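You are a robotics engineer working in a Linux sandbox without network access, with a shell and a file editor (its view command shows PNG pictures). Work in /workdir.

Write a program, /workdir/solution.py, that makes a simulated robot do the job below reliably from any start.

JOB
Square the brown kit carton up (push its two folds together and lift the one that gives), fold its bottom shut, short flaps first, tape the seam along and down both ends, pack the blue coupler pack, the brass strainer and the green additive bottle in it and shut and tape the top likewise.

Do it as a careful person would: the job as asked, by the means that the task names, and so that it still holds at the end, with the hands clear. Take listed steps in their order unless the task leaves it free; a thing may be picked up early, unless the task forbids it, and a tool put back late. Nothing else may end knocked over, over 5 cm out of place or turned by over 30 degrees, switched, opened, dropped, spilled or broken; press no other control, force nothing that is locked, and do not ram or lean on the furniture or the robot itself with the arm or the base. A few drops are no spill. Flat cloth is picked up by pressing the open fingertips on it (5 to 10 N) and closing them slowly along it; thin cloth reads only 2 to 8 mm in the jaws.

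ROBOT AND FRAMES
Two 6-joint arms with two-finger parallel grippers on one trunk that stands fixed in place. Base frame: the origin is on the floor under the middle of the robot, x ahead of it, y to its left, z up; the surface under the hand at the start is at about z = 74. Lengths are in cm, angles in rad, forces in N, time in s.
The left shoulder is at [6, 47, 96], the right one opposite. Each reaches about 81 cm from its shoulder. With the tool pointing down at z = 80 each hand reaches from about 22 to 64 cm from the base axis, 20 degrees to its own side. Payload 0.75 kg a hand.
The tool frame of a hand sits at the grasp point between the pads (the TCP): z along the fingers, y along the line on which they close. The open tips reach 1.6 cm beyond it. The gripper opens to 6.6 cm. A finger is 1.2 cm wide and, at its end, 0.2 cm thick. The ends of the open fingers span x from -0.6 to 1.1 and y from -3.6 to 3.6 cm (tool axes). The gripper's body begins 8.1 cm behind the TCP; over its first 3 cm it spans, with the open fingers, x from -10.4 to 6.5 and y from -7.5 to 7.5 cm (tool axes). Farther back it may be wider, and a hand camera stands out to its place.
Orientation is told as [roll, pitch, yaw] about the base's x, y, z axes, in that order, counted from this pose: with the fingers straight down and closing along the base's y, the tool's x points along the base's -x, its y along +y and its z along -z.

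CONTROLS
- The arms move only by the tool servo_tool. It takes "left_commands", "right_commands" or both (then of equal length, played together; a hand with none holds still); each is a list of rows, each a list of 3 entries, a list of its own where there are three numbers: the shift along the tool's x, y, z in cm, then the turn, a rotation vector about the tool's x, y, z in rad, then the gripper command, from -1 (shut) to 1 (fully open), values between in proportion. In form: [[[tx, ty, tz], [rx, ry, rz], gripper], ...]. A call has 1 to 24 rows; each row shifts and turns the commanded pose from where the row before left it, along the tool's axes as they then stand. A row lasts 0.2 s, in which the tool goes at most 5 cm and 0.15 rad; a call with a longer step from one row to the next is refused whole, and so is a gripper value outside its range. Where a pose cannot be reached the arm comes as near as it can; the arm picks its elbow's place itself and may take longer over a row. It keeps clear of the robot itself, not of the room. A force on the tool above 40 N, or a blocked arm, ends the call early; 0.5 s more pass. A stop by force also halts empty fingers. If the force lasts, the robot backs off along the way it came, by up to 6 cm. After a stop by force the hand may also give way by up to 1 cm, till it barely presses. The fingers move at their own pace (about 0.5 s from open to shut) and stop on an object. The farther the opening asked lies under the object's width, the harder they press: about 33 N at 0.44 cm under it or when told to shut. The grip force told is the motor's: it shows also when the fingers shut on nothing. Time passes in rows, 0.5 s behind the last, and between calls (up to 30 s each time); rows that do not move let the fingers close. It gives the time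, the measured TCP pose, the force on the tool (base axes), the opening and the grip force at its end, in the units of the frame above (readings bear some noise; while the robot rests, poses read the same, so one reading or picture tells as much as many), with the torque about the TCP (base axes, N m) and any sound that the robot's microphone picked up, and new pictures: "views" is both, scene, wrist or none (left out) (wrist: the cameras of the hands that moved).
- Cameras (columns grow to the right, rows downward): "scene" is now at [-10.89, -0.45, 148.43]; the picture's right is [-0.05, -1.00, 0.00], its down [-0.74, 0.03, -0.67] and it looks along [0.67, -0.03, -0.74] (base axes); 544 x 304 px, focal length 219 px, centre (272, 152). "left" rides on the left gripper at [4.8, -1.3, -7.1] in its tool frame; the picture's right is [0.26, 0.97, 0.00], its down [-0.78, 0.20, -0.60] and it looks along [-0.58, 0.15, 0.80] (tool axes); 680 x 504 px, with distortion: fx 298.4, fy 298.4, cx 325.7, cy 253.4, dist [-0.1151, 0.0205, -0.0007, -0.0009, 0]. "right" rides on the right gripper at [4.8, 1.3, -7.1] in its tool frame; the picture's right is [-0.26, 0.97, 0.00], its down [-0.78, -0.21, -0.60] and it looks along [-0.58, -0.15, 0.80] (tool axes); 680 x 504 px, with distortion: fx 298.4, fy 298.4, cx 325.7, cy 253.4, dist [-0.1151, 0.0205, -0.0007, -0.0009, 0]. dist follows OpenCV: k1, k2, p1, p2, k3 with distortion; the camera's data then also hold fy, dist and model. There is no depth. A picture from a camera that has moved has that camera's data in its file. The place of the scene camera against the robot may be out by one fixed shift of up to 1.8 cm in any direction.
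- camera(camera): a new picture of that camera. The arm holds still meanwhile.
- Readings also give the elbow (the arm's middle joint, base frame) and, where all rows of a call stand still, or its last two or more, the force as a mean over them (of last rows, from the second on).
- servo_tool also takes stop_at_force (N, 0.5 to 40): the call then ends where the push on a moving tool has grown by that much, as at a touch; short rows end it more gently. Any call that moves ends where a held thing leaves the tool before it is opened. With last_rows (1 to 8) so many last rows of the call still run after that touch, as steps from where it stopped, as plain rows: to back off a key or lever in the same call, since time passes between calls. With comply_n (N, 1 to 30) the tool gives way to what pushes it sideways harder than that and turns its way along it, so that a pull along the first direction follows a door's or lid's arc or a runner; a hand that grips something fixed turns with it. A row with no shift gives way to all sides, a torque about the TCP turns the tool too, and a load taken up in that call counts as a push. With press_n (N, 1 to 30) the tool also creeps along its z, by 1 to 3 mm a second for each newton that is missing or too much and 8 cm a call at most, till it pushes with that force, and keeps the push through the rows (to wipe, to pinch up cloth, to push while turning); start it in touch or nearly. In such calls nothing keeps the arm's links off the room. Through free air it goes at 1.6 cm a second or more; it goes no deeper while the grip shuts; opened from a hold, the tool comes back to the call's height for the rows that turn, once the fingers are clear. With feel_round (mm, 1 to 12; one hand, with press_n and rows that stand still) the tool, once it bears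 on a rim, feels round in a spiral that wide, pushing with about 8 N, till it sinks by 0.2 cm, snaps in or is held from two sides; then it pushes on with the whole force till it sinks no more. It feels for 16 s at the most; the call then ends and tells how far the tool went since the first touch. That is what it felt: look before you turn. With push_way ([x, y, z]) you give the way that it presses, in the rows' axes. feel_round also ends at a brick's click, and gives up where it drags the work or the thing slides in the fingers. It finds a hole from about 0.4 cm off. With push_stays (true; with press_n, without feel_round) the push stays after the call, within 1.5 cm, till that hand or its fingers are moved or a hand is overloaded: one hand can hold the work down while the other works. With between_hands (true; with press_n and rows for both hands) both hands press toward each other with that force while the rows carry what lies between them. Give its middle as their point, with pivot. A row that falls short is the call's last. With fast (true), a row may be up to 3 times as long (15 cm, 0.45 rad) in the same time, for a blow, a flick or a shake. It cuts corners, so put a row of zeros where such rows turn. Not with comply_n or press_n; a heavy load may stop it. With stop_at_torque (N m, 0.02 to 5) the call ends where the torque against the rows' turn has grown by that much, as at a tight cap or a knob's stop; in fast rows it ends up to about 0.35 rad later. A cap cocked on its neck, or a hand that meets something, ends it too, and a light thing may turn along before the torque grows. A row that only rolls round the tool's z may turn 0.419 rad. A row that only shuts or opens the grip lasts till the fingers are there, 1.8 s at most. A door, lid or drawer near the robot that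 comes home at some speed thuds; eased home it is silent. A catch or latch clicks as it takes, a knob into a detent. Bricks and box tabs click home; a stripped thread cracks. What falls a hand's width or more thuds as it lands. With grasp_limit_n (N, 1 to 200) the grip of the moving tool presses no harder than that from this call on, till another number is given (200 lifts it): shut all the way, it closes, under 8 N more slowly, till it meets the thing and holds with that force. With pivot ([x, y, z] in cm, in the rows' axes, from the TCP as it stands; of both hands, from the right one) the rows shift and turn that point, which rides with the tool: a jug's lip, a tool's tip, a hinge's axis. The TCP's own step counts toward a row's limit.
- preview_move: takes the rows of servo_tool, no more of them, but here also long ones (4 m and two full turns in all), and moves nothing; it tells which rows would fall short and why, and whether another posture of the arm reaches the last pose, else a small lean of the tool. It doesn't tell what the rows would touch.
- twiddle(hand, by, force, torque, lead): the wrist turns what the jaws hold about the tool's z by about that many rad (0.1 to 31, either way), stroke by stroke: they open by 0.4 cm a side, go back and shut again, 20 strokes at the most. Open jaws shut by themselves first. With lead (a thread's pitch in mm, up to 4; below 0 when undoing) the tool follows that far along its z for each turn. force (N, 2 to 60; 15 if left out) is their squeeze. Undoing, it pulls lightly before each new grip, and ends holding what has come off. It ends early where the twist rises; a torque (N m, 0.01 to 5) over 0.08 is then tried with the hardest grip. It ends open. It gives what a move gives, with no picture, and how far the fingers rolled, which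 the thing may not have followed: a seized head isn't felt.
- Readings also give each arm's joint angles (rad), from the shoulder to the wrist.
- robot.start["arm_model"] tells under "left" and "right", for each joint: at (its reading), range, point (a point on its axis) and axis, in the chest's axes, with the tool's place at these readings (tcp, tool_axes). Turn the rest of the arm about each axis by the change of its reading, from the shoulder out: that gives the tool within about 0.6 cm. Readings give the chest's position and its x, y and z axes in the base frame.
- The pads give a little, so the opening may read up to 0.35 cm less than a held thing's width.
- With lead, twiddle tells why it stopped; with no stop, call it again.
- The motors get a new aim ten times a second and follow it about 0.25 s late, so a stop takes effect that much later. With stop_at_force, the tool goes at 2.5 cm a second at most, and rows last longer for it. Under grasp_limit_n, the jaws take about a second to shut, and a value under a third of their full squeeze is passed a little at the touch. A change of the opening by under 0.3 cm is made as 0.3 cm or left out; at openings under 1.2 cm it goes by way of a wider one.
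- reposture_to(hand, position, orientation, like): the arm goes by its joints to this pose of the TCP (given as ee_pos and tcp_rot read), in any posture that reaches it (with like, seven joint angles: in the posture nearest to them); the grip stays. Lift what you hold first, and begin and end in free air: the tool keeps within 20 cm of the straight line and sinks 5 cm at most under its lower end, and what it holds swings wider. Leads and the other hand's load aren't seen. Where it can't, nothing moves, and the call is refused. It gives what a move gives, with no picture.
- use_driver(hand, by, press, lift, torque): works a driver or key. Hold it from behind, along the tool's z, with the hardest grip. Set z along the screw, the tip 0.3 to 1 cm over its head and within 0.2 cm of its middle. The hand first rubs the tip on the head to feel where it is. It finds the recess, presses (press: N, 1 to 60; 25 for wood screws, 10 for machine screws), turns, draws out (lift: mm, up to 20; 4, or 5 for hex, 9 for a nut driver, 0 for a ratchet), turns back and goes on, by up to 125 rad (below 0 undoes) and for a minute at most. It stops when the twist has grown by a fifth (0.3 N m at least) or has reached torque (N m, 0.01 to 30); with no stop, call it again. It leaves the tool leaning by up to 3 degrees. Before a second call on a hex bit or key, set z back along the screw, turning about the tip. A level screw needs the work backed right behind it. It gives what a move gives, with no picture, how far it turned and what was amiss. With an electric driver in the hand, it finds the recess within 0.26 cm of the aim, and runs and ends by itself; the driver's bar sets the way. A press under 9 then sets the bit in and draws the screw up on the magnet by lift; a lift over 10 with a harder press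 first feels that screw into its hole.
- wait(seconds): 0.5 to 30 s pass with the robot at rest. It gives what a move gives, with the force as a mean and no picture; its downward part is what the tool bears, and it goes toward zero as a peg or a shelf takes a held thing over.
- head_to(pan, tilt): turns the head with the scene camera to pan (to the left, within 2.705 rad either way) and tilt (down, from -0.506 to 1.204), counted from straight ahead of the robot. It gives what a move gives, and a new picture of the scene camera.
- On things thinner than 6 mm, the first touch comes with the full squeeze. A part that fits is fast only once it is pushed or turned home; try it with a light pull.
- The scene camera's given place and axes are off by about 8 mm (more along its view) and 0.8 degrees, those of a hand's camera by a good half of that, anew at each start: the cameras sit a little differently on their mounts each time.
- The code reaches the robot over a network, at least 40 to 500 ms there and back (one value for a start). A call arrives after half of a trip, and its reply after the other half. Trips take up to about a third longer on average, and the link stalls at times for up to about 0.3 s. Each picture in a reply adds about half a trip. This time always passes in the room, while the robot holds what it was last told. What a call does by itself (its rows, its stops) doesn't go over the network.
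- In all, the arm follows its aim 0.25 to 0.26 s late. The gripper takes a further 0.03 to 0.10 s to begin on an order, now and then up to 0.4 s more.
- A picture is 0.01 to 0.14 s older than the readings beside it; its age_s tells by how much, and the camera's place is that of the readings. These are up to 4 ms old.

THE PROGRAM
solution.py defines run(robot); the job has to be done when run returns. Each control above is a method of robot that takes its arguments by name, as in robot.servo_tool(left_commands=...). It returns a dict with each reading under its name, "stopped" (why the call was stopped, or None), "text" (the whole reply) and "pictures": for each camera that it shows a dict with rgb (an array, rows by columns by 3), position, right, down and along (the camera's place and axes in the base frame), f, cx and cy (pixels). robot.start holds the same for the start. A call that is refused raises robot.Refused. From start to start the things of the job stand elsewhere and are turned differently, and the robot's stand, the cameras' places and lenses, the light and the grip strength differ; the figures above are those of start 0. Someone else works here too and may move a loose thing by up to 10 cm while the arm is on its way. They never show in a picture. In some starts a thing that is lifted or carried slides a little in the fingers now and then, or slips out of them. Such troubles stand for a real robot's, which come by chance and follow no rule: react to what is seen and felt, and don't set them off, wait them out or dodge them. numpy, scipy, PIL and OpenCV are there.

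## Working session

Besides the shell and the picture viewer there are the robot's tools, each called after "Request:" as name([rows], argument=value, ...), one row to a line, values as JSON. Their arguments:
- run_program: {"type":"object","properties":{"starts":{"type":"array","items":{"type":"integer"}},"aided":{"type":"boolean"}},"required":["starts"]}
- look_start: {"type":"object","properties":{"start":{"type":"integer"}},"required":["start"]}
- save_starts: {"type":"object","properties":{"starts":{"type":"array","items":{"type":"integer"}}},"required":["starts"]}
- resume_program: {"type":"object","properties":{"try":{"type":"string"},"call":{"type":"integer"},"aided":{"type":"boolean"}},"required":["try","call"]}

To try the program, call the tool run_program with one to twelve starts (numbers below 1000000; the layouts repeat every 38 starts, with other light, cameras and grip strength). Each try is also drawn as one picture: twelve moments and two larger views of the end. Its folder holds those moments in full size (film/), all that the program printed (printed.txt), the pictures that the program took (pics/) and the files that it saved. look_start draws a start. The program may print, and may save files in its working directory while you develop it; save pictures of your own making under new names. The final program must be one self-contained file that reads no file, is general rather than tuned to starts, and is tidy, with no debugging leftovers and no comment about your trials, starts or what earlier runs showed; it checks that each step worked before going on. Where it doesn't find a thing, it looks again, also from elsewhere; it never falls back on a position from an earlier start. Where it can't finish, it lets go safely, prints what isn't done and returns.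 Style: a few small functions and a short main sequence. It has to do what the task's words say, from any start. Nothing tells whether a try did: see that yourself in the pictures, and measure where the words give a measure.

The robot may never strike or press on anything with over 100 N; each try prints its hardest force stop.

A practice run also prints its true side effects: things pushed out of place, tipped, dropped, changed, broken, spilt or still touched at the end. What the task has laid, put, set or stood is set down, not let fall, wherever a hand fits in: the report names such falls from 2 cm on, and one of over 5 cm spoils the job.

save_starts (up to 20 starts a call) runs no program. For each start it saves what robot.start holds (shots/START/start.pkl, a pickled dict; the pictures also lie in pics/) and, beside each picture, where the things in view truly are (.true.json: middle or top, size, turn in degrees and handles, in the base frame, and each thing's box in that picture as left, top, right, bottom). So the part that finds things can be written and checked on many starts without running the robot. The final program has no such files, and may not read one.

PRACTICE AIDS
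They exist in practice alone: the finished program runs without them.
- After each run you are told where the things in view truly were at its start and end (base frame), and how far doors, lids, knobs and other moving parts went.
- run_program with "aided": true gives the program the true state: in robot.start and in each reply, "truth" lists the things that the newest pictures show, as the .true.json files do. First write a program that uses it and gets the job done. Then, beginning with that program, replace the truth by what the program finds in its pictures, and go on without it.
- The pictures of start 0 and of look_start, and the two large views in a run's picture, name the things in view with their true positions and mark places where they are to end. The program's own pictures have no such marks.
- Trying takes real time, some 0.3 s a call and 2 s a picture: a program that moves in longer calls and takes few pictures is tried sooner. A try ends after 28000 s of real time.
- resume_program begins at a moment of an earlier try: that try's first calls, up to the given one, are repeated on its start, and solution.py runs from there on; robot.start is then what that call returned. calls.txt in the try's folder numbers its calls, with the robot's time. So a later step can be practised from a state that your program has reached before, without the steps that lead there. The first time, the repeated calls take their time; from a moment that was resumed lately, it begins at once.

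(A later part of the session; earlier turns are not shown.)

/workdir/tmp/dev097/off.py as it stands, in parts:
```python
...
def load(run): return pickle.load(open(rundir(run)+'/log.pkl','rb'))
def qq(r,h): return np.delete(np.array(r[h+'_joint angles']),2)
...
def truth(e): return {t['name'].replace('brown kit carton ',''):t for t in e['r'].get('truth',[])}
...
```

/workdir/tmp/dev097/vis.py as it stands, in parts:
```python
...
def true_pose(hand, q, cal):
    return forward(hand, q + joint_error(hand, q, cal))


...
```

```bash
cd /workdir && cat > tmp/x5.py <<'E'
exec(open('/workdir/dev/off.py').read())
L=load(sys.argv[1])
for e in L[1:]:
    if int(sys.argv[2])<=e['n']<=int(sys.argv[3]) and e['name']=='servo_tool':
        g=truth(e).get('red tape gun'); r=e['r']; T=true_pose('right',qq(r,'right'),e['rig']['cal']['right'])
        print(e['n'],'t%.0f'%r['t'],T[:3,3].round(1),'w%.2f'%r['right_grip_width'],np.round(r['right_wrist_force']),g and (g['centre'],g['yaw'],g['tilt']),r.get('heard',''),(r['stopped'] or '')[:60])
E
python tmp/x5.py 98.280 342 412
```

```text
343 t703 [ 39.  -42.8 106.5] w6.60 [ 4. -0.  2.] ([53.6, -64.3, 76.7], 1.0, 176)  
345 t705 [ 38.9 -42.9 106.5] w6.60 [ 4. -0.  2.] ([53.6, -64.3, 76.7], 1.0, 176)  
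346 t707 [ 38.9 -42.9 106.5] w6.60 [ 3. -1.  0.] ([53.6, -64.3, 76.7], 1.0, 176)  
347 t710 [ 38.9 -42.9 106.5] w6.60 [ 3. -0.  1.] ([53.6, -64.3, 76.7], 1.0, 176)  
348 t713 [ 35.9 -49.9 103.9] w6.60 [ 3. -0.  1.] ([53.6, -64.3, 76.7], 1.0, 176)  
349 t714 [ 39.3 -43.1 106.3] w6.60 [-3.  0. -2.] ([53.6, -64.3, 76.7], 1.0, 176)  
352 t720 [ 42.1 -57.6  90.4] w6.60 [0. 1. 1.] ([53.6, -64.3, 76.7], 1.0, 176)  
353 t722 [ 40.6 -61.1  86.3] w6.60 [1. 0. 2.] ([53.6, -64.3, 76.7], 1.0, 176)  
354 t724 [ 40.5 -61.2  77.2] w6.60 [-0.  0.  2.] ([53.6, -64.3, 76.7], 1.0, 176)  
355 t727 [ 40.4 -61.1  77. ] w2.20 [-1. -0.  2.] ([53.6, -64.1, 76.7], -3.0, 176)  
356 t732 [ 41.  -61.2 108.6] w2.17 [-3.  1. -6.] ([44.4, -63.3, 94.2], 4.0, 104)  
357 t738 [ 49.  -54.3 105.9] w2.17 [ 5. -1. -3.] ([54.3, -51.3, 92.5], 34.0, 93)  
358 t741 [ 52.4 -49.1 105.6] w2.17 [ 5. -0. -3.] ([56.6, -47.7, 91.4], 6.0, 72)  
359 t747 [ 33.5 -50.7  81.7] w2.20 [ 1. -1.  0.] ([46.4, -48.6, 78.6], 4.0, 7)  
360 t748 [ 33.  -50.7  76.9] w2.20 [-10.   2.  27.] ([45.7, -48.6, 77.3], 4.0, 6)  
361 t750 [ 32.8 -50.7  76.3] w6.57 [-1. -1.  2.] ([45.6, -48.7, 76.9], 4.0, 0)  
362 t752 [ 32.6 -50.7  86.4] w6.57 [ 0.  0. -4.] ([45.6, -48.7, 76.9], 4.0, 0)  
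363 t754 [ 39.2 -43.  106.4] w6.57 [ 1. -1. -1.] ([45.6, -48.7, 76.9], 4.0, 0)  
365 t756 [ 48.9 -46.7  88.7] w6.57 [ 0. -0.  1.] ([45.6, -48.7, 76.9], 4.0, 0)  
366 t757 [ 49.  -46.8  81.5] w6.57 [-1.  1.  5.] ([45.7, -48.7, 76.9], 5.0, 0)  
367 t758 [ 49.1 -46.8  81.4] w6.57 [-4.  1. 25.] ([45.9, -48.7, 76.9], 5.0, 0)  
368 t760 [ 45.2 -46.7  81.5] w6.57 [6. 2. 9.] ([42.0, -48.7, 76.9], 5.0, 0)  
369 t761 [ 44.8 -46.8  81.9] w6.57 [ 2.  0. -2.] ([41.8, -48.7, 76.9], 5.0, 0)  
370 t762 [ 44.7 -47.   90.9] w6.57 [ 0.  0. -2.] ([41.8, -48.7, 76.9], 5.0, 0)  
371 t764 [ 39.  -42.5 106.3] w6.57 [ 1.  0. -2.] ([41.8, -48.7, 76.9], 5.0, 0)  
373 t769 [ 27.7 -16.1  95.7] w6.57 [1. 1. 1.] ([41.8, -48.7, 76.9], 5.0, 0)  
375 t771 [ 30.1 -11.6  93. ] w6.57 [-1. -1.  0.] ([41.8, -48.7, 76.9], 5.0, 0)  
376 t773 [31.9 -8.1 91.6] w6.57 [-2. -3.  0.] ([41.8, -48.7, 76.9], 5.0, 0)  
377 t775 [33.  -6.3 87.1] w6.57 [-0.  0.  9.] ([41.8, -48.7, 76.9], 5.0, 0)  
378 t780 [32.9 -6.3 87.1] w6.57 [ 2.  1. 11.] ([41.8, -48.7, 76.9], 5.0, 0)  
379 t781 [32.9 -6.3 87.1] w6.57 [ 0.  1. 11.] ([41.8, -48.7, 76.9], 5.0, 0)  
380 t782 [ 27.4 -16.9  95. ] w6.57 [ 3.  3. -0.] ([41.8, -48.7, 76.9], 5.0, 0)  
382 t788 [ 33.  -37.3  86.3] w6.57 [1. 1. 1.] ([41.8, -48.7, 76.9], 5.0, 0)  
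383 t792 [ 37.1 -50.2  83. ] w6.57 [ 1. -0.  3.] ([41.8, -48.7, 76.9], 5.0, 0)  
384 t794 [ 37.5 -50.1  76. ] w6.57 [-4. -1.  4.] ([41.8, -48.7, 76.9], 5.0, 0)  
385 t796 [ 37.6 -50.1  76. ] w3.38 [-5. -0.  8.] ([42.0, -49.0, 76.9], 6.0, 0)  
386 t797 [ 37.7 -50.1  76. ] w2.17 [-3. -1.  7.] ([42.1, -48.5, 76.9], 4.0, 0)  
387 t799 [ 37.7 -50.   83.6] w2.17 [ 3. -1. -9.] ([41.9, -48.5, 85.3], 5.0, 10)  
388 t800 [ 37.7 -50.   83.6] w2.17 [ 3. -1. -9.] ([41.9, -48.5, 85.4], 5.0, 10)  
390 t804 [ 47.  -39.8  96.4] w0.00 [-0. -1.  0.] ([70.4, -55.3, 76.7], 104.0, 176) thud stopped in row 12 (right hand): the held thing left the tool
395 t809 [ 47.  -39.8  96.4] w0.00 [0. 0. 0.] ([70.1, -55.4, 76.8], 104.0, 174)  
396 t810 [ 47.  -39.9  96.4] w0.00 [-0. -0. -1.] ([70.1, -55.4, 76.7], 104.0, 175)  
397 t812 [ 47.  -39.8  96.4] w6.60 [-0.  0. -1.] ([70.1, -55.5, 76.7], 104.0, 176)  
398 t814 [ 41.5 -42.8  99.4] w6.60 [ 3. -0. -2.] ([69.9, -55.5, 76.8], 104.0, 174)  
399 t818 [ 39.2 -42.8 106.5] w6.60 [-3. -1. -1.] ([70.0, -55.6, 76.7], 103.0, 176)  
401 t822 [ 39.2 -42.8 106.5] w6.60 [-2. -0. -1.] ([69.7, -55.7, 76.8], 103.0, 174)  
403 t823 [ 39.1 -42.8 106.6] w6.60 [-1.  0. -1.] ([69.8, -55.7, 76.7], 103.0, 176)  
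404 t827 [ 72.  -51.3  89.8] w6.60 [-4. -0.  0.] ([69.6, -55.8, 76.7], 103.0, 175)  
405 t828 [ 72.  -51.3  82. ] w6.60 [ 2. -0.  1.] ([69.7, -55.8, 76.7], 103.0, 176)  
406 t830 [ 72.1 -51.3  81.6] w6.60 [-1.  0. 15.] ([69.8, -55.8, 76.8], 103.0, 175)  
407 t834 [ 45.4 -47.   81.7] w6.60 [ 7. -1. 11.] ([43.4, -51.2, 76.7], 101.0, 176)  
408 t835 [ 44.9 -47.   81.9] w6.60 [-0.  1. -2.] ([43.2, -51.2, 76.7], 101.0, 176)  
409 t837 [ 44.6 -46.8  90.8] w6.60 [ 0.  0. -3.] ([43.1, -51.2, 76.7], 101.0, 175)  
410 t838 [ 38.9 -42.8 106.6] w6.60 [-0. -0. -2.] ([43.2, -51.2, 76.7], 101.0, 176)  
412 t840 [ 38.8 -42.8 106.8] w6.60 [ 1. -1. -2.] ([42.9, -51.3, 76.7], 101.0, 175)  
```

View /workdir/runs/098_start280/film.png

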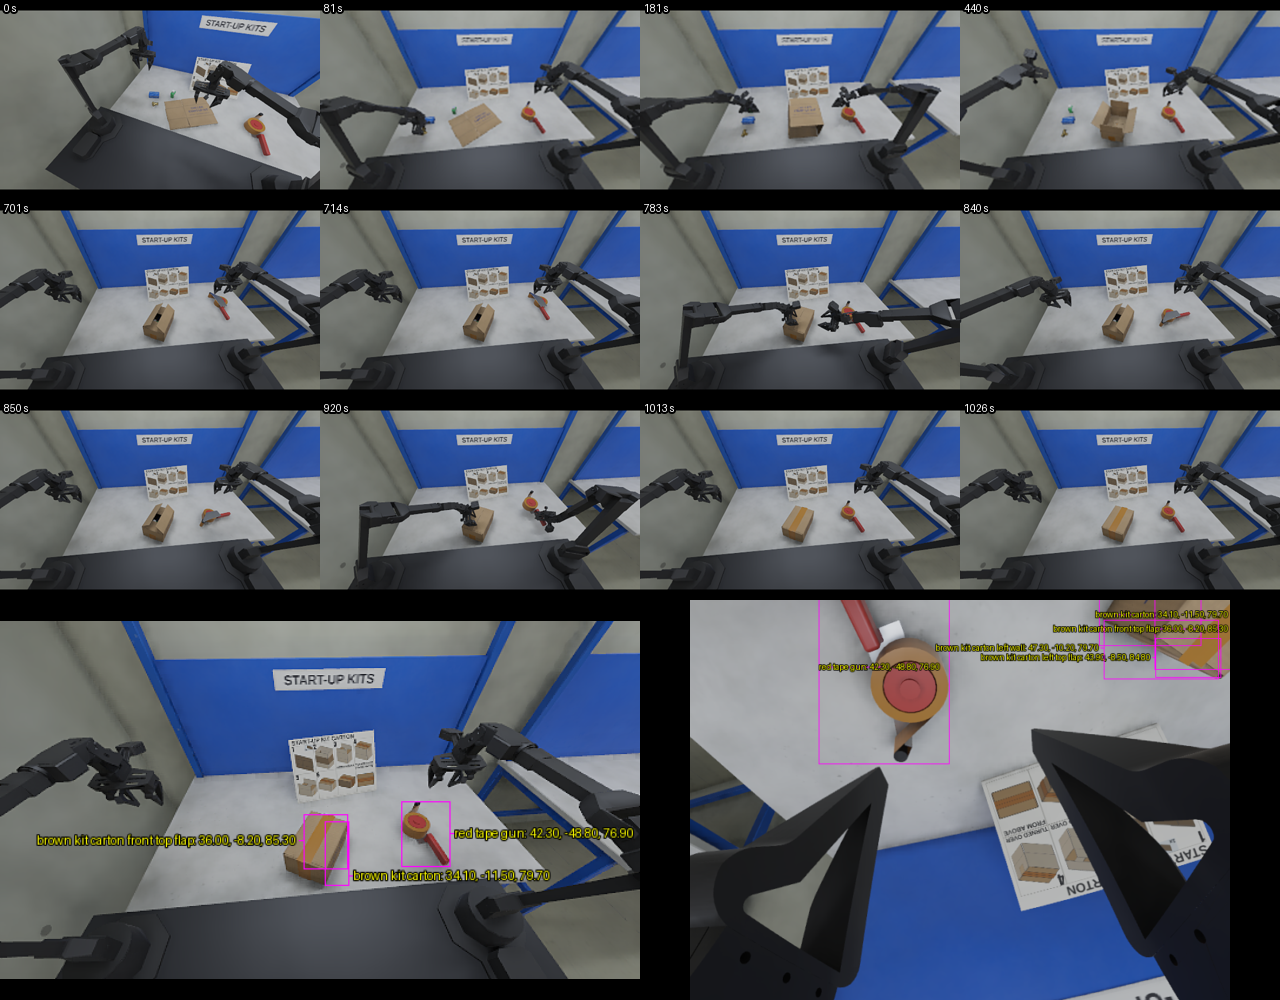

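```bash
cd /workdir && ls && cat final && wc -l dev/{kin,vis,mot,fit,box,cal,pick,job,tape}.py
```

```text
__pycache__
dev
final
mk
old
pics
runs
shots
solution.py
start0
tmp
#!/bin/bash
cd /workdir; (for f in $(cat dev/BASE); do cat dev/$f.py; done) > solution.py; python3 -m py_compile solution.py; wc solution.py
  114 dev/kin.py
  190 dev/vis.py
  232 dev/mot.py
  116 dev/fit.py
   53 dev/box.py
   94 dev/cal.py
  201 dev/pick.py
  379 dev/job.py
  352 dev/tape.py
 1731 total
```

```bash
cd /workdir && cat dev/tape.py
```

```text
# ---------------------------------------------------------------- taping

ROLLER = np.array([13.75, -5.1, 0])
HUB, TAIL, NOSE = np.array([[3.3, 0.85, 2.3], [-12.6, -1.65, -0.4], [15, -5.1, -2.9]])
RED_EDGES = np.array([[x, y, 1.4 * s, 0, 0, s] for x in np.linspace(-14.5, -11, 4) for y, s in ((-2.5, -1), (-0.9, 1))]
                     + [[-15.2, -0.8, z, -0.8, 0.6, 0] for z in (-0.6, 0, 0.6)]
                     + [[3.3 + 3.6 * c, 0.85 + 3.6 * s, 2.65, 1.8 * c, 1.8 * s, 0] for c, s in COMPASS.T[::2]])
TAPE_EDGES = np.array([[x, 12.7 - 1.127 * x, 2.4 * s, 0, 0, s] for x in (12, 13, 14, 14.8) for s in (-1, 1)])


def handle(tilt=0.68, twist=0.0):
    """The tool frame on the tape gun's handle, in the gun's frame."""
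    return frame([-4.9, -1.65, -0.9], turn(X, twist)) @ tool(0, [np.sin(tilt), 0, -np.cos(tilt)], -Y)


def over_gun(rig, G):
    """Joint vector over a gun that lies at G, and the grasp on it, twisted a little where the wrist is at its end."""
    for twist in (0, 0.03, -0.03, 0.06, -0.06, 0.1, -0.1):
        way = [frame(7.5 * Z) @ G @ handle(0.86, twist), G @ handle(twist=twist)]
        joints = np.array([rig.solve('right', T, (postures('right', T) or [REST])[0]) for T in way])
        if np.abs(joints[:, 3]).max() < 3.02 and np.ptp(joints[:, 3]) < 1.5:
            return joints[0], way[1]
    raise Stuck('the tape gun lies out of reach')


def hold(rig, H):
    """Note how the right hand holds the gun: its tool frame in the gun's frame, or None."""
    rig.held = H
    rig.load['right'] = [] if H is None else [(carry(inv(H), [3.3, 0, 0]), 4.2 * Z)]
    rig.point['right'] = TIP if H is None else carry(inv(H), ROLLER)
    rig.hull['right'] = HULL if H is None else np.vstack([HULL, carry(inv(H), block((-15.5, 4, 15.5), (-6.3, 4), (-3, 3)))])


def take_gun(rig, G):
    """Grasp the gun that lies near G by its handle, once the hand's camera sees it where it is aimed at."""
    rig.grip['right'] = 1
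    for _ in range(4):
        rig.travel(views='wrist', right=over_gun(rig, G)[0])
        seen, before = find_thing(rig.views()[0], GUN) or find_thing(rig.look('scene'), GUN), G
        if not seen:
            raise Stuck('the tape gun is not in its place')
        G = seen.frame
        if np.abs((G - before)[:2] * [8, 8, 8, 1]).max() < 1.5:
            break
    above, grasp = over_gun(rig, G)
    rig.move(speed=8, rest=1, right=[above, grasp])
    rig.trim('right')
    rig.jaws(right=3.4)
    rig.jaws(right=0)
    if not 1.6 < rig.width('right') < 2.8:
        raise Stuck('the tape gun was not grasped')
    hold(rig, handle())
    rig.move(speed=6, right=above)


def put_gun_back(rig):
    above, grasp = over_gun(rig, rig.home)
    rig.travel(speed=14, right=above)
    rig.move(speed=6, rest=1, right=frame(0.2 * Z) @ grasp)
    hold(rig, None)
    rig.jaws(right=6.6)
    rig.move(speed=12, right=above)


def overturned(rig):
    """The frame of a gun that lies on its hub: the handle gives its line, and the roll its front."""
    G = search(rig, OVERTURNED)
    view, middle = rig.look('scene'), OVERTURNED.parts[0].mean(0)
    rim = HUB * [1, 1, -1] + 4.5 * np.column_stack([COMPASS.T, np.zeros(24)])
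    return max(G, G @ frame(middle, turn(Z, np.pi)) @ frame(-middle),
               key=lambda G: np.nansum(sample(view.vivid, view.pixels(carry(G, rim)))))


def turn_gun_up(rig):
    """Lift an overturned gun by its tail till it hangs from the fingers, turn it round and lay it down hub up."""
    def natural(T):
        return rig.solve('right', T, (postures('right', T) or [REST])[0])

    def laying(pitch, clear=0):
        G = frame([max(45 - rig.home[0, 3], 0), 0, clear]) @ rig.home @ frame(NOSE, turn(Y, pitch)) @ frame(-NOSE)
        return tool(carry(G, TAIL), turn(G[:3, 1], -0.55 * pitch) @ -Z, G[:3, 1])
    grasp = eased('right', overturned(rig) @ tool(TAIL, Z, Y), 56)
    wrist = natural(grasp)[5]
    above = [eased('right', frame(z * Z) @ grasp @ frame(0, turn(Z, np.clip(wrist, -2.85, 2.85) - wrist))) for z in (0, 9, 32)]
    rig.grip['right'] = 1
    rig.travel(right=natural(above[1]))
    rig.move(speed=8, rest=1, right=above[0])
    rig.jaws(force=20, right=0)
    if not 1.6 < rig.width('right') < 2.8:
        raise Stuck('the overturned tape gun was not grasped')
    rig.move(speed=7, right=above[1:] + [natural(laying(1.2, 6))])
    rig.move(speed=7, rest=1, right=[laying(pitch) for pitch in np.linspace(1.2, 0, 7)])
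    rig.jaws(right=6.6)
    rig.move(speed=12, right=laying(0, 10))


def tidy_gun(rig):
    """See that the gun lies as it was found; if not, turn it up, slide it there by its hub and swing its handle round."""
    for _ in range(9):
        rig.travel(left=REST, right=REST)
        try:
            G = search(rig, GUN)
        except Stuck:
            rig.travel(left=REST, right=REST)
            turn_gun_up(rig)
            continue
        hub, way, yaw = carry(G, HUB), carry(rig.home - G, HUB), place_of(inv(G) @ rig.home)[2]
        if np.linalg.norm(way) > (3 if abs(yaw) < 0.25 else 8):
            drag(rig, {'right': tips(hub, 0.47 * X - Z, -X)}, frame(way))
        elif abs(yaw) >= 0.25:
            swing = frame(hub, turn(Z, np.sign(yaw) * min(abs(yaw) + 0.15, 1))) @ frame(-hub)
            drag(rig, {'right': G @ tips([-10, -1.65, -0.5], -Z, -np.copysign(X, G[0, 0]))}, swing)
        else:
            return
    raise Stuck('the tape gun is not back in its place')


def measure_grip(rig):
    """See from the edges of its handle, hub and tape how the upright gun sits in the hand: pitched, slid and sunk."""
    def contrast(edges, hue):
        image = view.vivid * ((view.hue + 30) % 360 < hue + 30)
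        inner, outer = ((edges[:, :3] + s * edges[:, 3:]) @ guns[:, :3, :3].transpose(0, 2, 1) + guns[:, None, :3, 3]
                        for s in (-0.45, 0.45))
        return np.nan_to_num(sample(image, view.pixels(inner)) - sample(image, view.pixels(outer))).sum(1)
    view = rig.look('scene')
    slips = block(np.linspace(-0.4, 0.4, 55), np.linspace(-3, 1.5, 19), np.linspace(-1.6, 1.6, 17))
    guns = rig.pose('right') @ inv([frame([slid, 0, sunk]) @ handle(0.68 + pitch) for pitch, slid, sunk in slips])
    score = contrast(RED_EDGES, 17) + contrast(TAPE_EDGES, 50) - np.abs(slips) @ [0.7, 0.03, 0.2]
    if score.max() < 1.4:
        raise Stuck('the tape gun sits badly in the hand')
    pitch, slid, sunk = slips[score.argmax()]
    hold(rig, frame([slid * (abs(slid) > 1.1), 0, sunk]) @ handle(0.68 + pitch))


def seam(rig):
    """The frame on the middle of the seam that is up."""
    return on_table(*rig.carton[:3]) @ frame((HINGE[rig.shape] + 0.55) * Z)


def gun_at(rig, along, z, tilt, yaw=0.0):
    """The tool frame that has the gun's roller at a place by the seam, its handle tilted ahead by so many degrees."""
    a, sag = np.radians(tilt), 0.013 * tilt - 0.15
    G = seam(rig) @ frame([along, sag, z], turn(Z, yaw)) @ tool(0, -Y, [np.cos(a), 0, np.sin(a)]) @ frame(-ROLLER)
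    return eased('right', G @ rig.held, 59.8, rig.point['right'])


def roll(rig, stops, push=(0, 0, 0), speed=3.5):
    """Take the gun through its stops; gives what was heard: tape rips as it is laid and snaps as it is cut."""
    rig.move(speed=speed, rest=1, push={'right': seam(rig)[:3, :3] @ push}, right=[gun_at(rig, *stop) for stop in stops])
    return rig.heard


def feel(rig, way, level):
    """Correct how far the roller stands out of the hand: it presses one way on a face at a known level."""
    S = seam(rig)
    beyond = carry(inv(S) @ rig.pose('right'), rig.point['right']) @ way - level
    gun = inv(S) @ rig.target('right') @ inv(rig.held)
    hold(rig, frame(beyond * way @ gun[:3, :3]) @ rig.held)


def lay(rig, start, end, push, speed, rips=1):
    """Roll from one stop to the next under a push. Till the tape has been heard to rip off so many times,
    go over that stretch again, pressing harder and a little to either side."""
    def stroke(push):
        heard = roll(rig, [start], push, speed) + roll(rig, [end], push, speed)
        if np.linalg.norm(np.cross(rig.lag('right'), seam(rig)[:3, :3] @ unit(push))) > 2:
            raise Stuck('the roller is caught')
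        return heard.count('rip')
    rips -= stroke(push)
    grip, off = rig.held, -0.8 * unit(push)[[0, 2, 1]]
    for shift in (-0.9, 0.9, -1.8, 1.8, 0):
        if rips > 0:
            roll(rig, [end + off])
            hold(rig, frame(shift * Z) @ grip)
            roll(rig, [start + off])
            rips -= stroke(1.25 * push)
    return rips <= 0


def start_strip(rig):
    """Stick the tape to the far wall and roll it up onto the seam, passing the edge without pressing."""
    shown = gun_at(rig, 16, 1, 0, yaw=-0.35)
    rig.travel(speed=14, right=rig.solve('right', shown, postures('right', shown)[0]))
    measure_grip(rig)
    roll(rig, [(14.8, -5.3, -3)], speed=7)
    roll(rig, [(13.5, -5.3, -3)])
    if not lay(rig, (12.5, -4.6, -3), (12.5, -0.3, -3), -8 * X, 1.5, rips=2):
        raise Stuck('the tape does not stick to the end wall')
    roll(rig, [(13, 0.2, -3)], speed=1.5)
    roll(rig, [(12.8, 2.7, 3), (9, 2.7, 6)])
    if not lay(rig, (8.75, 1, 8), (6.5, 1, 8), -7 * Z, 2.5):
        raise Stuck('the tape does not stick to the seam')
    feel(rig, -Z, -1.3)
    lay(rig, (6.5, 1, 8), (4, 1, 8), -7 * Z, 3)


def finish_strip(rig):
    """Roll on along the seam, pass the edge without pressing, and roll down the near wall."""
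    stops = [(4, 1, 8), (-1.5, 1.1, 15), (-6.5, 1.1, 30), (-11.4, 1.1, 46)]
    for start, end in zip(stops, stops[1:]):
        lay(rig, start, end, -7 * Z, 4)
    roll(rig, [(-12.2, 1.4, 48)], speed=2)
    roll(rig, [(-14.8, 1.5, 56), (-14.8, -1.3, 68), (-14.1, -1.3, 68)], speed=4)
    roll(rig, [(-13.4, -1.2, 68)], 6 * X, 1.5)
    feel(rig, X, -12.15)
    roll(rig, [(-12.5, -1.2, 68)], 6 * X, 1.5)
    lay(rig, (-12.5, -2.3, 67), (-12.5, -5.1, 64), 6 * X, 1.5)


def cut_strip(rig):
    """Rock the gun back onto its blade, harder and harder, till the tape is heard to part."""
    for k, (z, tilt) in enumerate(((-5, 50), (-4.8, 43), (-4.5, 37), (-3.8, 37), (-3.5, 50), (-3.2, 38), (-3, 28))):
        clear = max(2.55 * np.cos(np.radians(tilt)) - np.sin(np.radians(tilt)) - 1.2, 0)
        if roll(rig, [(-12.5 - clear, z, tilt)], (5 + 0.5 * k) * X).endswith('snap'):
            return
    raise Stuck('the tape was not cut')


def lift_gun(rig):
    """Draw the gun off the carton: out from the wall that it is at, up, and away to the right."""
    G = inv(seam(rig)) @ rig.target('right') @ inv(rig.held)
    (along, across, z), tilt = carry(G, ROLLER), np.degrees(np.arctan2(G[0, 0], -G[2, 0]))
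    if abs(across) < 10:
        along = 16 * np.sign(along) if z < 0.5 else along
        roll(rig, [(along, z + 1, tilt)])
        away = gun_at(rig, along, 21.5 - HINGE[rig.shape], min(tilt, 30))
        rig.move(speed=12, right=[away, frame([3, -32, 0]) @ away])


def bear_down(rig, T):
    """Press the left hand on the long flaps at T, and follow them as far as they give."""
    for _ in range(3):
        rig.move(speed=1, rest=1, push={'left': -13 * Z}, left=T)
        if rig.lag('left')[2] > -0.12:
            break
        T = frame(max(rig.lag('left')[2], -0.4) * Z) @ T


def tape(rig):
    """Lay a strip of tape while the left hand holds the long flaps down and makes way for the gun."""
    holding = rig.target('left')
    take_gun(rig, rig.home)
    bear_down(rig, holding)
    see(rig)
    start_strip(rig)
    aside = seam(rig) @ tips([-1, 6.5, 0], [0, -0.75, -1], -Z)
    rig.move(speed=7, push={'left': 0 * Z}, left=[frame(2 * Z) @ rig.target('left'), frame(2 * Z) @ aside, aside])
    rig.move(rest=1, push={'left': -18 * Z}, left=aside)
    finish_strip(rig)
    cut_strip(rig)
    lift_gun(rig)
    rig.move(speed=3, push={'left': 0 * Z}, left=frame(Z) @ aside)
    rig.move(left=[frame(3 * Z) @ aside, frame([0, 8, 8]) @ aside])
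    put_gun_back(rig)


def band(view, U, points):
    """How clearly the tape, which is redder than the card, shows across the seam at each of the points."""
    across = np.arange(-6.5, 6.51, 0.25)
    redness = (view.colour[..., 0] - view.colour[..., 1]) / (view.bright + 0.1)
    lines = sample(redness, view.pixels(carry(U, points[:, None] + across[:, None] * Y)))
    windows = np.abs(across - across[18:-18, None]) < 2.4
    return (lines @ (windows / windows.sum(1)[:, None] - ~windows / (~windows).sum(1)[:, None]).T).max(1)


def taped(rig):
    """See whether the tape covers the seam and runs down both end walls, with no gap."""
    rig.travel(left=REST, right=REST)
    see(rig, bend=0.1)
    S, scene, tail = seam(rig), rig.look('scene'), block([11.4], [0], (-1.5, -3, -4.7))
    top, near = band(scene, S, block(np.linspace(-10.2, 10.2, 12), [0], [0])), band(scene, S, tail * [-1, 1, 1])
    rig.travel(views='wrist', right=[gaze('right', carry(S, [22, -12, 15]), carry(S, [11, 0, -3]), 2.0)])
    far = band(rig.views()[0], S, tail * [1, 1, 0.9])
    rig.travel(right=REST)
    return all(shown.min() > max(0.03, even * shown.max()) for shown, even in ((top, 0.35), (near, 0.72), (far, 0.45)))


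def shut(rig):
    """Fold the end of the carton that is up, short flaps first, and tape it."""
    tidy_gun(rig)
    long_flaps = rig.carton[4::2]
    if long_flaps.min() > 1.4 and taped(rig):
        return
    if long_flaps.max() < 0.35:
        fold_short(rig)
    elif astray(rig):
        bring_back(rig)
    fold_long(rig)
    tape(rig)
    tidy_gun(rig)
    if not taped(rig):
        raise Stuck('the tape does not cover the seam and both ends')


# ---------------------------------------------------------------- the job

STEPS = (('finding the carton', calibrate, ()),
         ('making room for the carton', make_room, ()),
         ('squaring it up', square_up, (tube,)),
         ('standing it bottom up', stand_up, (tube, upended)),
         ('shutting and taping its bottom', shut, (upended,)),
         ('turning it over', turn_over, (upended, upright)),
         ('spreading its top flaps', spread_flaps, (upright,)),
         ('packing the three things', pack, (upright,)),
         ('shutting and taping its top', shut, (upright,)))


def let_go(rig):
    """Lay down what the hands hold, draw them back and take them out of the way."""
    rig.anchor(*SIDE)
    careful = suppress(Stuck, rig.robot.Refused)
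    for _ in range(3):
        with careful:
            if rig.held is not None and rig.width('right') > 1.5:
                lift_gun(rig)
                put_gun_back(rig)
    hold(rig, None)
    for hand in SIDE:
        with careful:
            if rig.grip[hand] == -1 and rig.width(hand) > 1.5:
                low = frame((TABLE + 2 - rig.target(hand)[2, 3]) * Z) @ rig.target(hand)
                rig.attempt(speed=3, stop_at_force=15, **{hand: eased(hand, low)})
        with careful:
            rig.jaws(**{hand: 6.6})
            rig.move(speed=8, **{hand: eased(hand, rig.target(hand) @ frame(-7 * Z))})
    with careful:
        rig.travel(left=REST, right=REST)


def persist(rig, step, shapes):
    """Do a step; after a failure, look at the carton anew and try again."""
    for again in range(6):
        try:
            if again and rig.shape in shapes:
                see(rig, *[(shape, angles) for shape in shapes for angles in FORMS[shape]], bend=0.2)
            step(rig)
            return True
        except (Stuck, rig.robot.Refused) as trouble:
            print('Trouble: %s.' % trouble)
            let_go(rig)
    return False


def run(robot):
    rig = Rig(robot)
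    for k, (_, step, shapes) in enumerate(STEPS):
        if not persist(rig, step, shapes):
            print('Not done: %s.' % ', '.join(name for name, _, _ in STEPS[k:]))
            return
    print('The carton is packed and taped.')
```

```bash
cd /workdir
rm -rf tmp/dev099; cp -r dev tmp/dev099 && ./final && cp solution.py tmp/final099.py && (python -m pyflakes solution.py 2>/dev/null || echo "no pyflakes") && awk 'length>130' solution.py | wc -l && python - <<'E'
import ast,re
src=open('/workdir/solution.py').read()
t=ast.parse(src)
names=[]
for n in t.body:
    if isinstance(n,(ast.FunctionDef,ast.ClassDef)): names.append(n.name)
    if isinstance(n,ast.ClassDef):
        names+= [m.name for m in n.body if isinstance(m,ast.FunctionDef)]
    if isinstance(n,ast.Assign):
        for x in n.targets:
            names+=[y.id for y in ast.walk(x) if isinstance(y,ast.Name)]
print([n for n in names if len(re.findall(r'\b%s\b'%n,src))<2])
print([l for l in src.splitlines() if 'open(' in l or 'pickle' in l or 'truth' in l])
E
```

```text
 1731 11242 82816 solution.py
no pyflakes
0
[]
['def break_open(rig):', '        raise_walls(rig, break_open(rig) if angle < 12 else catch_folds(rig, angle), max(angle, 7))']
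```

Request:
run_program(starts=[292,293,294,295,296,297,298,299,300,301,302,303])

```text
start 292: the program ran to its end; ended at 979 s after 411 calls; force stops 0; side effects: none; picture: runs/099_start292/film.png
truly, at the start (base frame, cm): brown kit carton middle [41.9, -15.2, 74.2], turned -110.0 degrees; blue coupler pack middle [37.0, 6.2, 75.7], turned -8.0 degrees; brown kit carton inside top [37.3, -13.5, 81.8], turned -110.0 degrees; brass strainer middle [56.7, 19.0, 75.2], turned 11.0 degrees; green additive bottle middle [50.4, 11.3, 77.9], turned 105.0 degrees; brown kit carton left bottom flap middle [34.7, -8.8, 74.8], turned to 0.0 degrees (shut 90.0, open 0.0); brown kit carton front bottom flap middle [33.1, -12.0, 74.2], turned to 0.0 degrees (shut 90.0, open 0.0); brown kit carton left wall middle [43.2, -11.9, 74.8], turned to 2.0 degrees (shut 90.0, open 0.0); brown kit carton back bottom flap middle [27.9, -26.0, 75.1], turned to 0.0 degrees (shut 90.0, open 0.0); brown kit carton back wall middle [36.7, -29.3, 75.1], turned to 178.0 degrees (shut 90.0, open 0.0); brown kit carton left top flap middle [51.6, -15.0, 74.8], turned to 0.0 degrees (shut 90.0, open 0.0); brown kit carton front top flap middle [50.7, -18.5, 74.2], turned to 0.0 degrees (shut 90.0, open 0.0); brown kit carton back top flap middle [45.5, -32.5, 75.1], turned to 0.0 degrees (shut 90.0, open 0.0)
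truly, at the end (base frame, cm): brown kit carton middle [35.3, -12.2, 79.7], turned 153.0 degrees; blue coupler pack middle [41.4, -8.0, 76.4], turned -116.0 degrees; brown kit carton inside top [38.7, -5.3, 74.8], turned 153.0 degrees; brass strainer middle [33.5, -5.4, 75.8], turned -28.0 degrees; green additive bottle middle [37.9, -1.2, 78.5], turned 149.0 degrees; red tape gun middle [41.8, -59.0, 76.9], turned 4.0 degrees; brown kit carton front top flap middle [37.0, -8.8, 85.3], turned to 90.5 degrees (shut 90.0, open 0.0); brown kit carton left top flap middle [45.1, -8.7, 83.9], turned to 105.1 degrees (shut 90.0, open 0.0); brown kit carton left wall middle [48.4, -10.2, 79.7], turned to 87.4 degrees (shut 90.0, open 0.0)
truly, parts that move: brown kit carton left bottom flap turns from 90 (shut) to 0 (open) degrees: 0 at the start, 0 to 157.8 on the way, 89.7 at the end; brown kit carton front bottom flap turns from 90 (shut) to 0 (open) degrees: 0 at the start, 0 to 90.3 on the way, 90 at the end; brown kit carton left wall turns from 90 (shut) to 0 (open) degrees: 2 at the start, 2 to 135 on the way, 87.4 at the end; brown kit carton back bottom flap turns from 90 (shut) to 0 (open) degrees: 0 at the start, 0 to 90.3 on the way, 90 at the end; brown kit carton back wall turns from 90 (shut) to 0 (open) degrees: 178 at the start, 45 to 178 on the way, 92.6 at the end; brown kit carton left top flap turns from 90 (shut) to 0 (open) degrees: 0 at the start, 0 to 172 on the way, 105.1 at the end; brown kit carton front top flap turns from 90 (shut) to 0 (open) degrees: 0 at the start, -100.2 to 90.7 on the way, 90.5 at the end; brown kit carton back top flap turns from 90 (shut) to 0 (open) degrees: 0 at the start, -99.3 to 90.5 on the way, 90.4 at the end
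Trouble: the short flaps do not fold in.
The carton is packed and taped.

start 293: the program ran to its end; ended at 847 s after 409 calls; force stops 0; side effects: none; picture: runs/099_start293/film.png
truly, at the start (base frame, cm): brown kit carton middle [45.8, -8.3, 74.2], turned -76.0 degrees; blue coupler pack middle [63.1, 10.0, 75.7], turned 70.0 degrees; brown kit carton inside top [41.0, -9.5, 81.8], turned -76.0 degrees; brass strainer middle [28.5, 5.8, 75.2], turned -111.0 degrees; green additive bottle middle [43.1, 16.0, 77.9], turned 71.0 degrees; brown kit carton front bottom flap middle [36.7, -10.6, 74.2], turned to 0.0 degrees (shut 90.0, open 0.0); brown kit carton left bottom flap middle [36.2, -7.1, 74.8], turned to 0.0 degrees (shut 90.0, open 0.0); brown kit carton back bottom flap middle [40.4, -25.1, 75.1], turned to 0.0 degrees (shut 90.0, open 0.0); brown kit carton left wall middle [45.0, -4.9, 74.8], turned to 2.0 degrees (shut 90.0, open 0.0); brown kit carton back wall middle [49.5, -22.8, 75.1], turned to 178.0 degrees (shut 90.0, open 0.0); brown kit carton left top flap middle [53.7, -2.7, 74.8], turned to 0.0 degrees (shut 90.0, open 0.0); brown kit carton front top flap middle [54.9, -6.0, 74.2], turned to 0.0 degrees (shut 90.0, open 0.0); brown kit carton back top flap middle [58.6, -20.5, 75.1], turned to 0.0 degrees (shut 90.0, open 0.0)
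truly, at the end (base frame, cm): brown kit carton middle [34.1, -12.3, 79.7], turned 151.0 degrees; blue coupler pack middle [41.2, -8.8, 76.4], turned 62.0 degrees; brown kit carton inside top [37.8, -5.6, 74.8], turned 151.0 degrees; brass strainer middle [33.1, -6.6, 75.8], turned 152.0 degrees; green additive bottle middle [36.7, -2.4, 78.5], turned -27.0 degrees; red tape gun middle [42.3, -59.7, 76.9], turned 7.0 degrees; brown kit carton front top flap middle [35.9, -9.0, 85.3], turned to 90.4 degrees (shut 90.0, open 0.0); brown kit carton left top flap middle [43.9, -9.1, 84.5], turned to 96.4 degrees (shut 90.0, open 0.0); brown kit carton left wall middle [47.3, -10.8, 79.7], turned to 87.5 degrees (shut 90.0, open 0.0)
truly, parts that move: brown kit carton front bottom flap turns from 90 (shut) to 0 (open) degrees: 0 at the start, 0 to 90.4 on the way, 90 at the end; brown kit carton left bottom flap turns from 90 (shut) to 0 (open) degrees: 0 at the start, 0 to 156 on the way, 89.7 at the end; brown kit carton back bottom flap turns from 90 (shut) to 0 (open) degrees: 0 at the start, 0 to 90.5 on the way, 90 at the end; brown kit carton left wall turns from 90 (shut) to 0 (open) degrees: 2 at the start, 2 to 135 on the way, 87.5 at the end; brown kit carton back wall turns from 90 (shut) to 0 (open) degrees: 178 at the start, 45 to 178 on the way, 92.5 at the end; brown kit carton left top flap turns from 90 (shut) to 0 (open) degrees: 0 at the start, 0 to 165.1 on the way, 96.4 at the end; brown kit carton front top flap turns from 90 (shut) to 0 (open) degrees: 0 at the start, -98.7 to 90.5 on the way, 90.4 at the end; brown kit carton back top flap turns from 90 (shut) to 0 (open) degrees: 0 at the start, -95.5 to 90.3 on the way, 90.3 at the end
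Trouble: the brass strainer slipped out of the hand.
The carton is packed and taped.

start 294: the program ran to its end; ended at 802 s after 382 calls; force stops 0; side effects: none; picture: runs/099_start294/film.png
truly, at the start (base frame, cm): brown kit carton middle [44.3, -13.8, 74.2], turned -99.0 degrees; blue coupler pack middle [53.0, 8.0, 75.7], turned -37.0 degrees; brown kit carton inside top [39.5, -13.0, 81.8], turned -99.0 degrees; brass strainer middle [35.1, 13.4, 75.2], turned 141.0 degrees; green additive bottle middle [52.5, 21.6, 77.9], turned 173.0 degrees; brown kit carton back bottom flap middle [32.7, -27.1, 75.1], turned to 0.0 degrees (shut 90.0, open 0.0); brown kit carton back wall middle [41.9, -28.6, 75.1], turned to 178.0 degrees (shut 90.0, open 0.0); brown kit carton front bottom flap middle [35.1, -12.3, 74.2], turned to 0.0 degrees (shut 90.0, open 0.0); brown kit carton left bottom flap middle [36.0, -8.9, 74.8], turned to 0.0 degrees (shut 90.0, open 0.0); brown kit carton left wall middle [44.9, -10.4, 74.8], turned to 2.0 degrees (shut 90.0, open 0.0); brown kit carton back top flap middle [51.2, -30.1, 75.1], turned to 0.0 degrees (shut 90.0, open 0.0); brown kit carton front top flap middle [53.6, -15.4, 74.2], turned to 0.0 degrees (shut 90.0, open 0.0); brown kit carton left top flap middle [53.8, -11.8, 74.8], turned to 0.0 degrees (shut 90.0, open 0.0); red tape gun middle [46.4, -53.8, 76.9], turned 5.0 degrees
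truly, at the end (base frame, cm): brown kit carton middle [34.2, -12.4, 79.7], turned 152.0 degrees; blue coupler pack middle [41.5, -8.0, 76.4], turned -115.0 degrees; brown kit carton inside top [37.8, -5.7, 74.8], turned 152.0 degrees; brass strainer middle [33.4, -6.6, 75.8], turned 157.0 degrees; green additive bottle middle [37.7, -2.4, 78.2], turned -118.0 degrees; red tape gun middle [47.2, -54.5, 76.9], turned 8.0 degrees; brown kit carton front top flap middle [36.0, -9.1, 85.3], turned to 90.2 degrees (shut 90.0, open 0.0); brown kit carton left top flap middle [43.9, -9.1, 84.9], turned to 90.0 degrees (shut 90.0, open 0.0); brown kit carton left wall middle [47.4, -10.8, 79.7], turned to 87.4 degrees (shut 90.0, open 0.0)
truly, parts that move: brown kit carton back bottom flap turns from 90 (shut) to 0 (open) degrees: 0 at the start, 0 to 90.4 on the way, 90 at the end; brown kit carton back wall turns from 90 (shut) to 0 (open) degrees: 178 at the start, 45 to 178 on the way, 92.6 at the end; brown kit carton front bottom flap turns from 90 (shut) to 0 (open) degrees: 0 at the start, 0 to 90.4 on the way, 90 at the end; brown kit carton left bottom flap turns from 90 (shut) to 0 (open) degrees: 0 at the start, 0 to 159.6 on the way, 89.7 at the end; brown kit carton left wall turns from 90 (shut) to 0 (open) degrees: 2 at the start, 2 to 135 on the way, 87.4 at the end; brown kit carton back top flap turns from 90 (shut) to 0 (open) degrees: 0 at the start, -96.2 to 90.3 on the way, 90.3 at the end; brown kit carton front top flap turns from 90 (shut) to 0 (open) degrees: 0 at the start, -98.3 to 90.3 on the way, 90.2 at the end; brown kit carton left top flap turns from 90 (shut) to 0 (open) degrees: 0 at the start, 0 to 172 on the way, 90 at the end
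The carton is packed and taped.

start 295: the program ran to its end; ended at 851 s after 411 calls; force stops 0; side effects: none; picture: runs/099_start295/film.png
truly, at the start (base frame, cm): brown kit carton middle [39.6, -21.2, 74.2], turned -65.0 degrees; blue coupler pack middle [39.4, 20.7, 75.7], turned 1.0 degrees; brown kit carton inside top [35.1, -23.4, 81.8], turned -65.0 degrees; brass strainer middle [61.7, 10.0, 75.2], turned 121.0 degrees; green additive bottle middle [39.3, 0.3, 77.9], turned -56.0 degrees; brown kit carton back wall middle [46.0, -34.8, 75.1], turned to 178.0 degrees (shut 90.0, open 0.0); brown kit carton back bottom flap middle [37.5, -38.8, 75.1], turned to 0.0 degrees (shut 90.0, open 0.0); brown kit carton back top flap middle [54.5, -30.8, 75.1], turned to 0.0 degrees (shut 90.0, open 0.0); brown kit carton front bottom flap middle [31.1, -25.3, 74.2], turned to 0.0 degrees (shut 90.0, open 0.0); brown kit carton left wall middle [38.1, -18.1, 74.8], turned to 2.0 degrees (shut 90.0, open 0.0); brown kit carton left bottom flap middle [30.0, -21.9, 74.8], turned to 0.0 degrees (shut 90.0, open 0.0); brown kit carton front top flap middle [48.1, -17.2, 74.2], turned to 0.0 degrees (shut 90.0, open 0.0); red tape gun middle [46.4, -58.8, 76.9], turned 5.0 degrees; brown kit carton left top flap middle [46.2, -14.2, 74.8], turned to 0.0 degrees (shut 90.0, open 0.0)
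truly, at the end (base frame, cm): brown kit carton middle [34.0, -12.9, 79.7], turned 152.0 degrees; blue coupler pack middle [41.2, -9.2, 76.4], turned 64.0 degrees; brown kit carton inside top [37.6, -6.1, 74.8], turned 152.0 degrees; brass strainer middle [34.5, -6.7, 75.7], turned -113.0 degrees; green additive bottle middle [38.0, -2.2, 78.3], turned 62.0 degrees; red tape gun middle [46.8, -59.4, 76.9], turned 5.0 degrees; brown kit carton front top flap middle [35.8, -9.5, 85.3], turned to 90.4 degrees (shut 90.0, open 0.0); brown kit carton left top flap middle [43.8, -9.5, 84.5], turned to 96.2 degrees (shut 90.0, open 0.0); brown kit carton left wall middle [47.2, -11.2, 79.7], turned to 87.4 degrees (shut 90.0, open 0.0)
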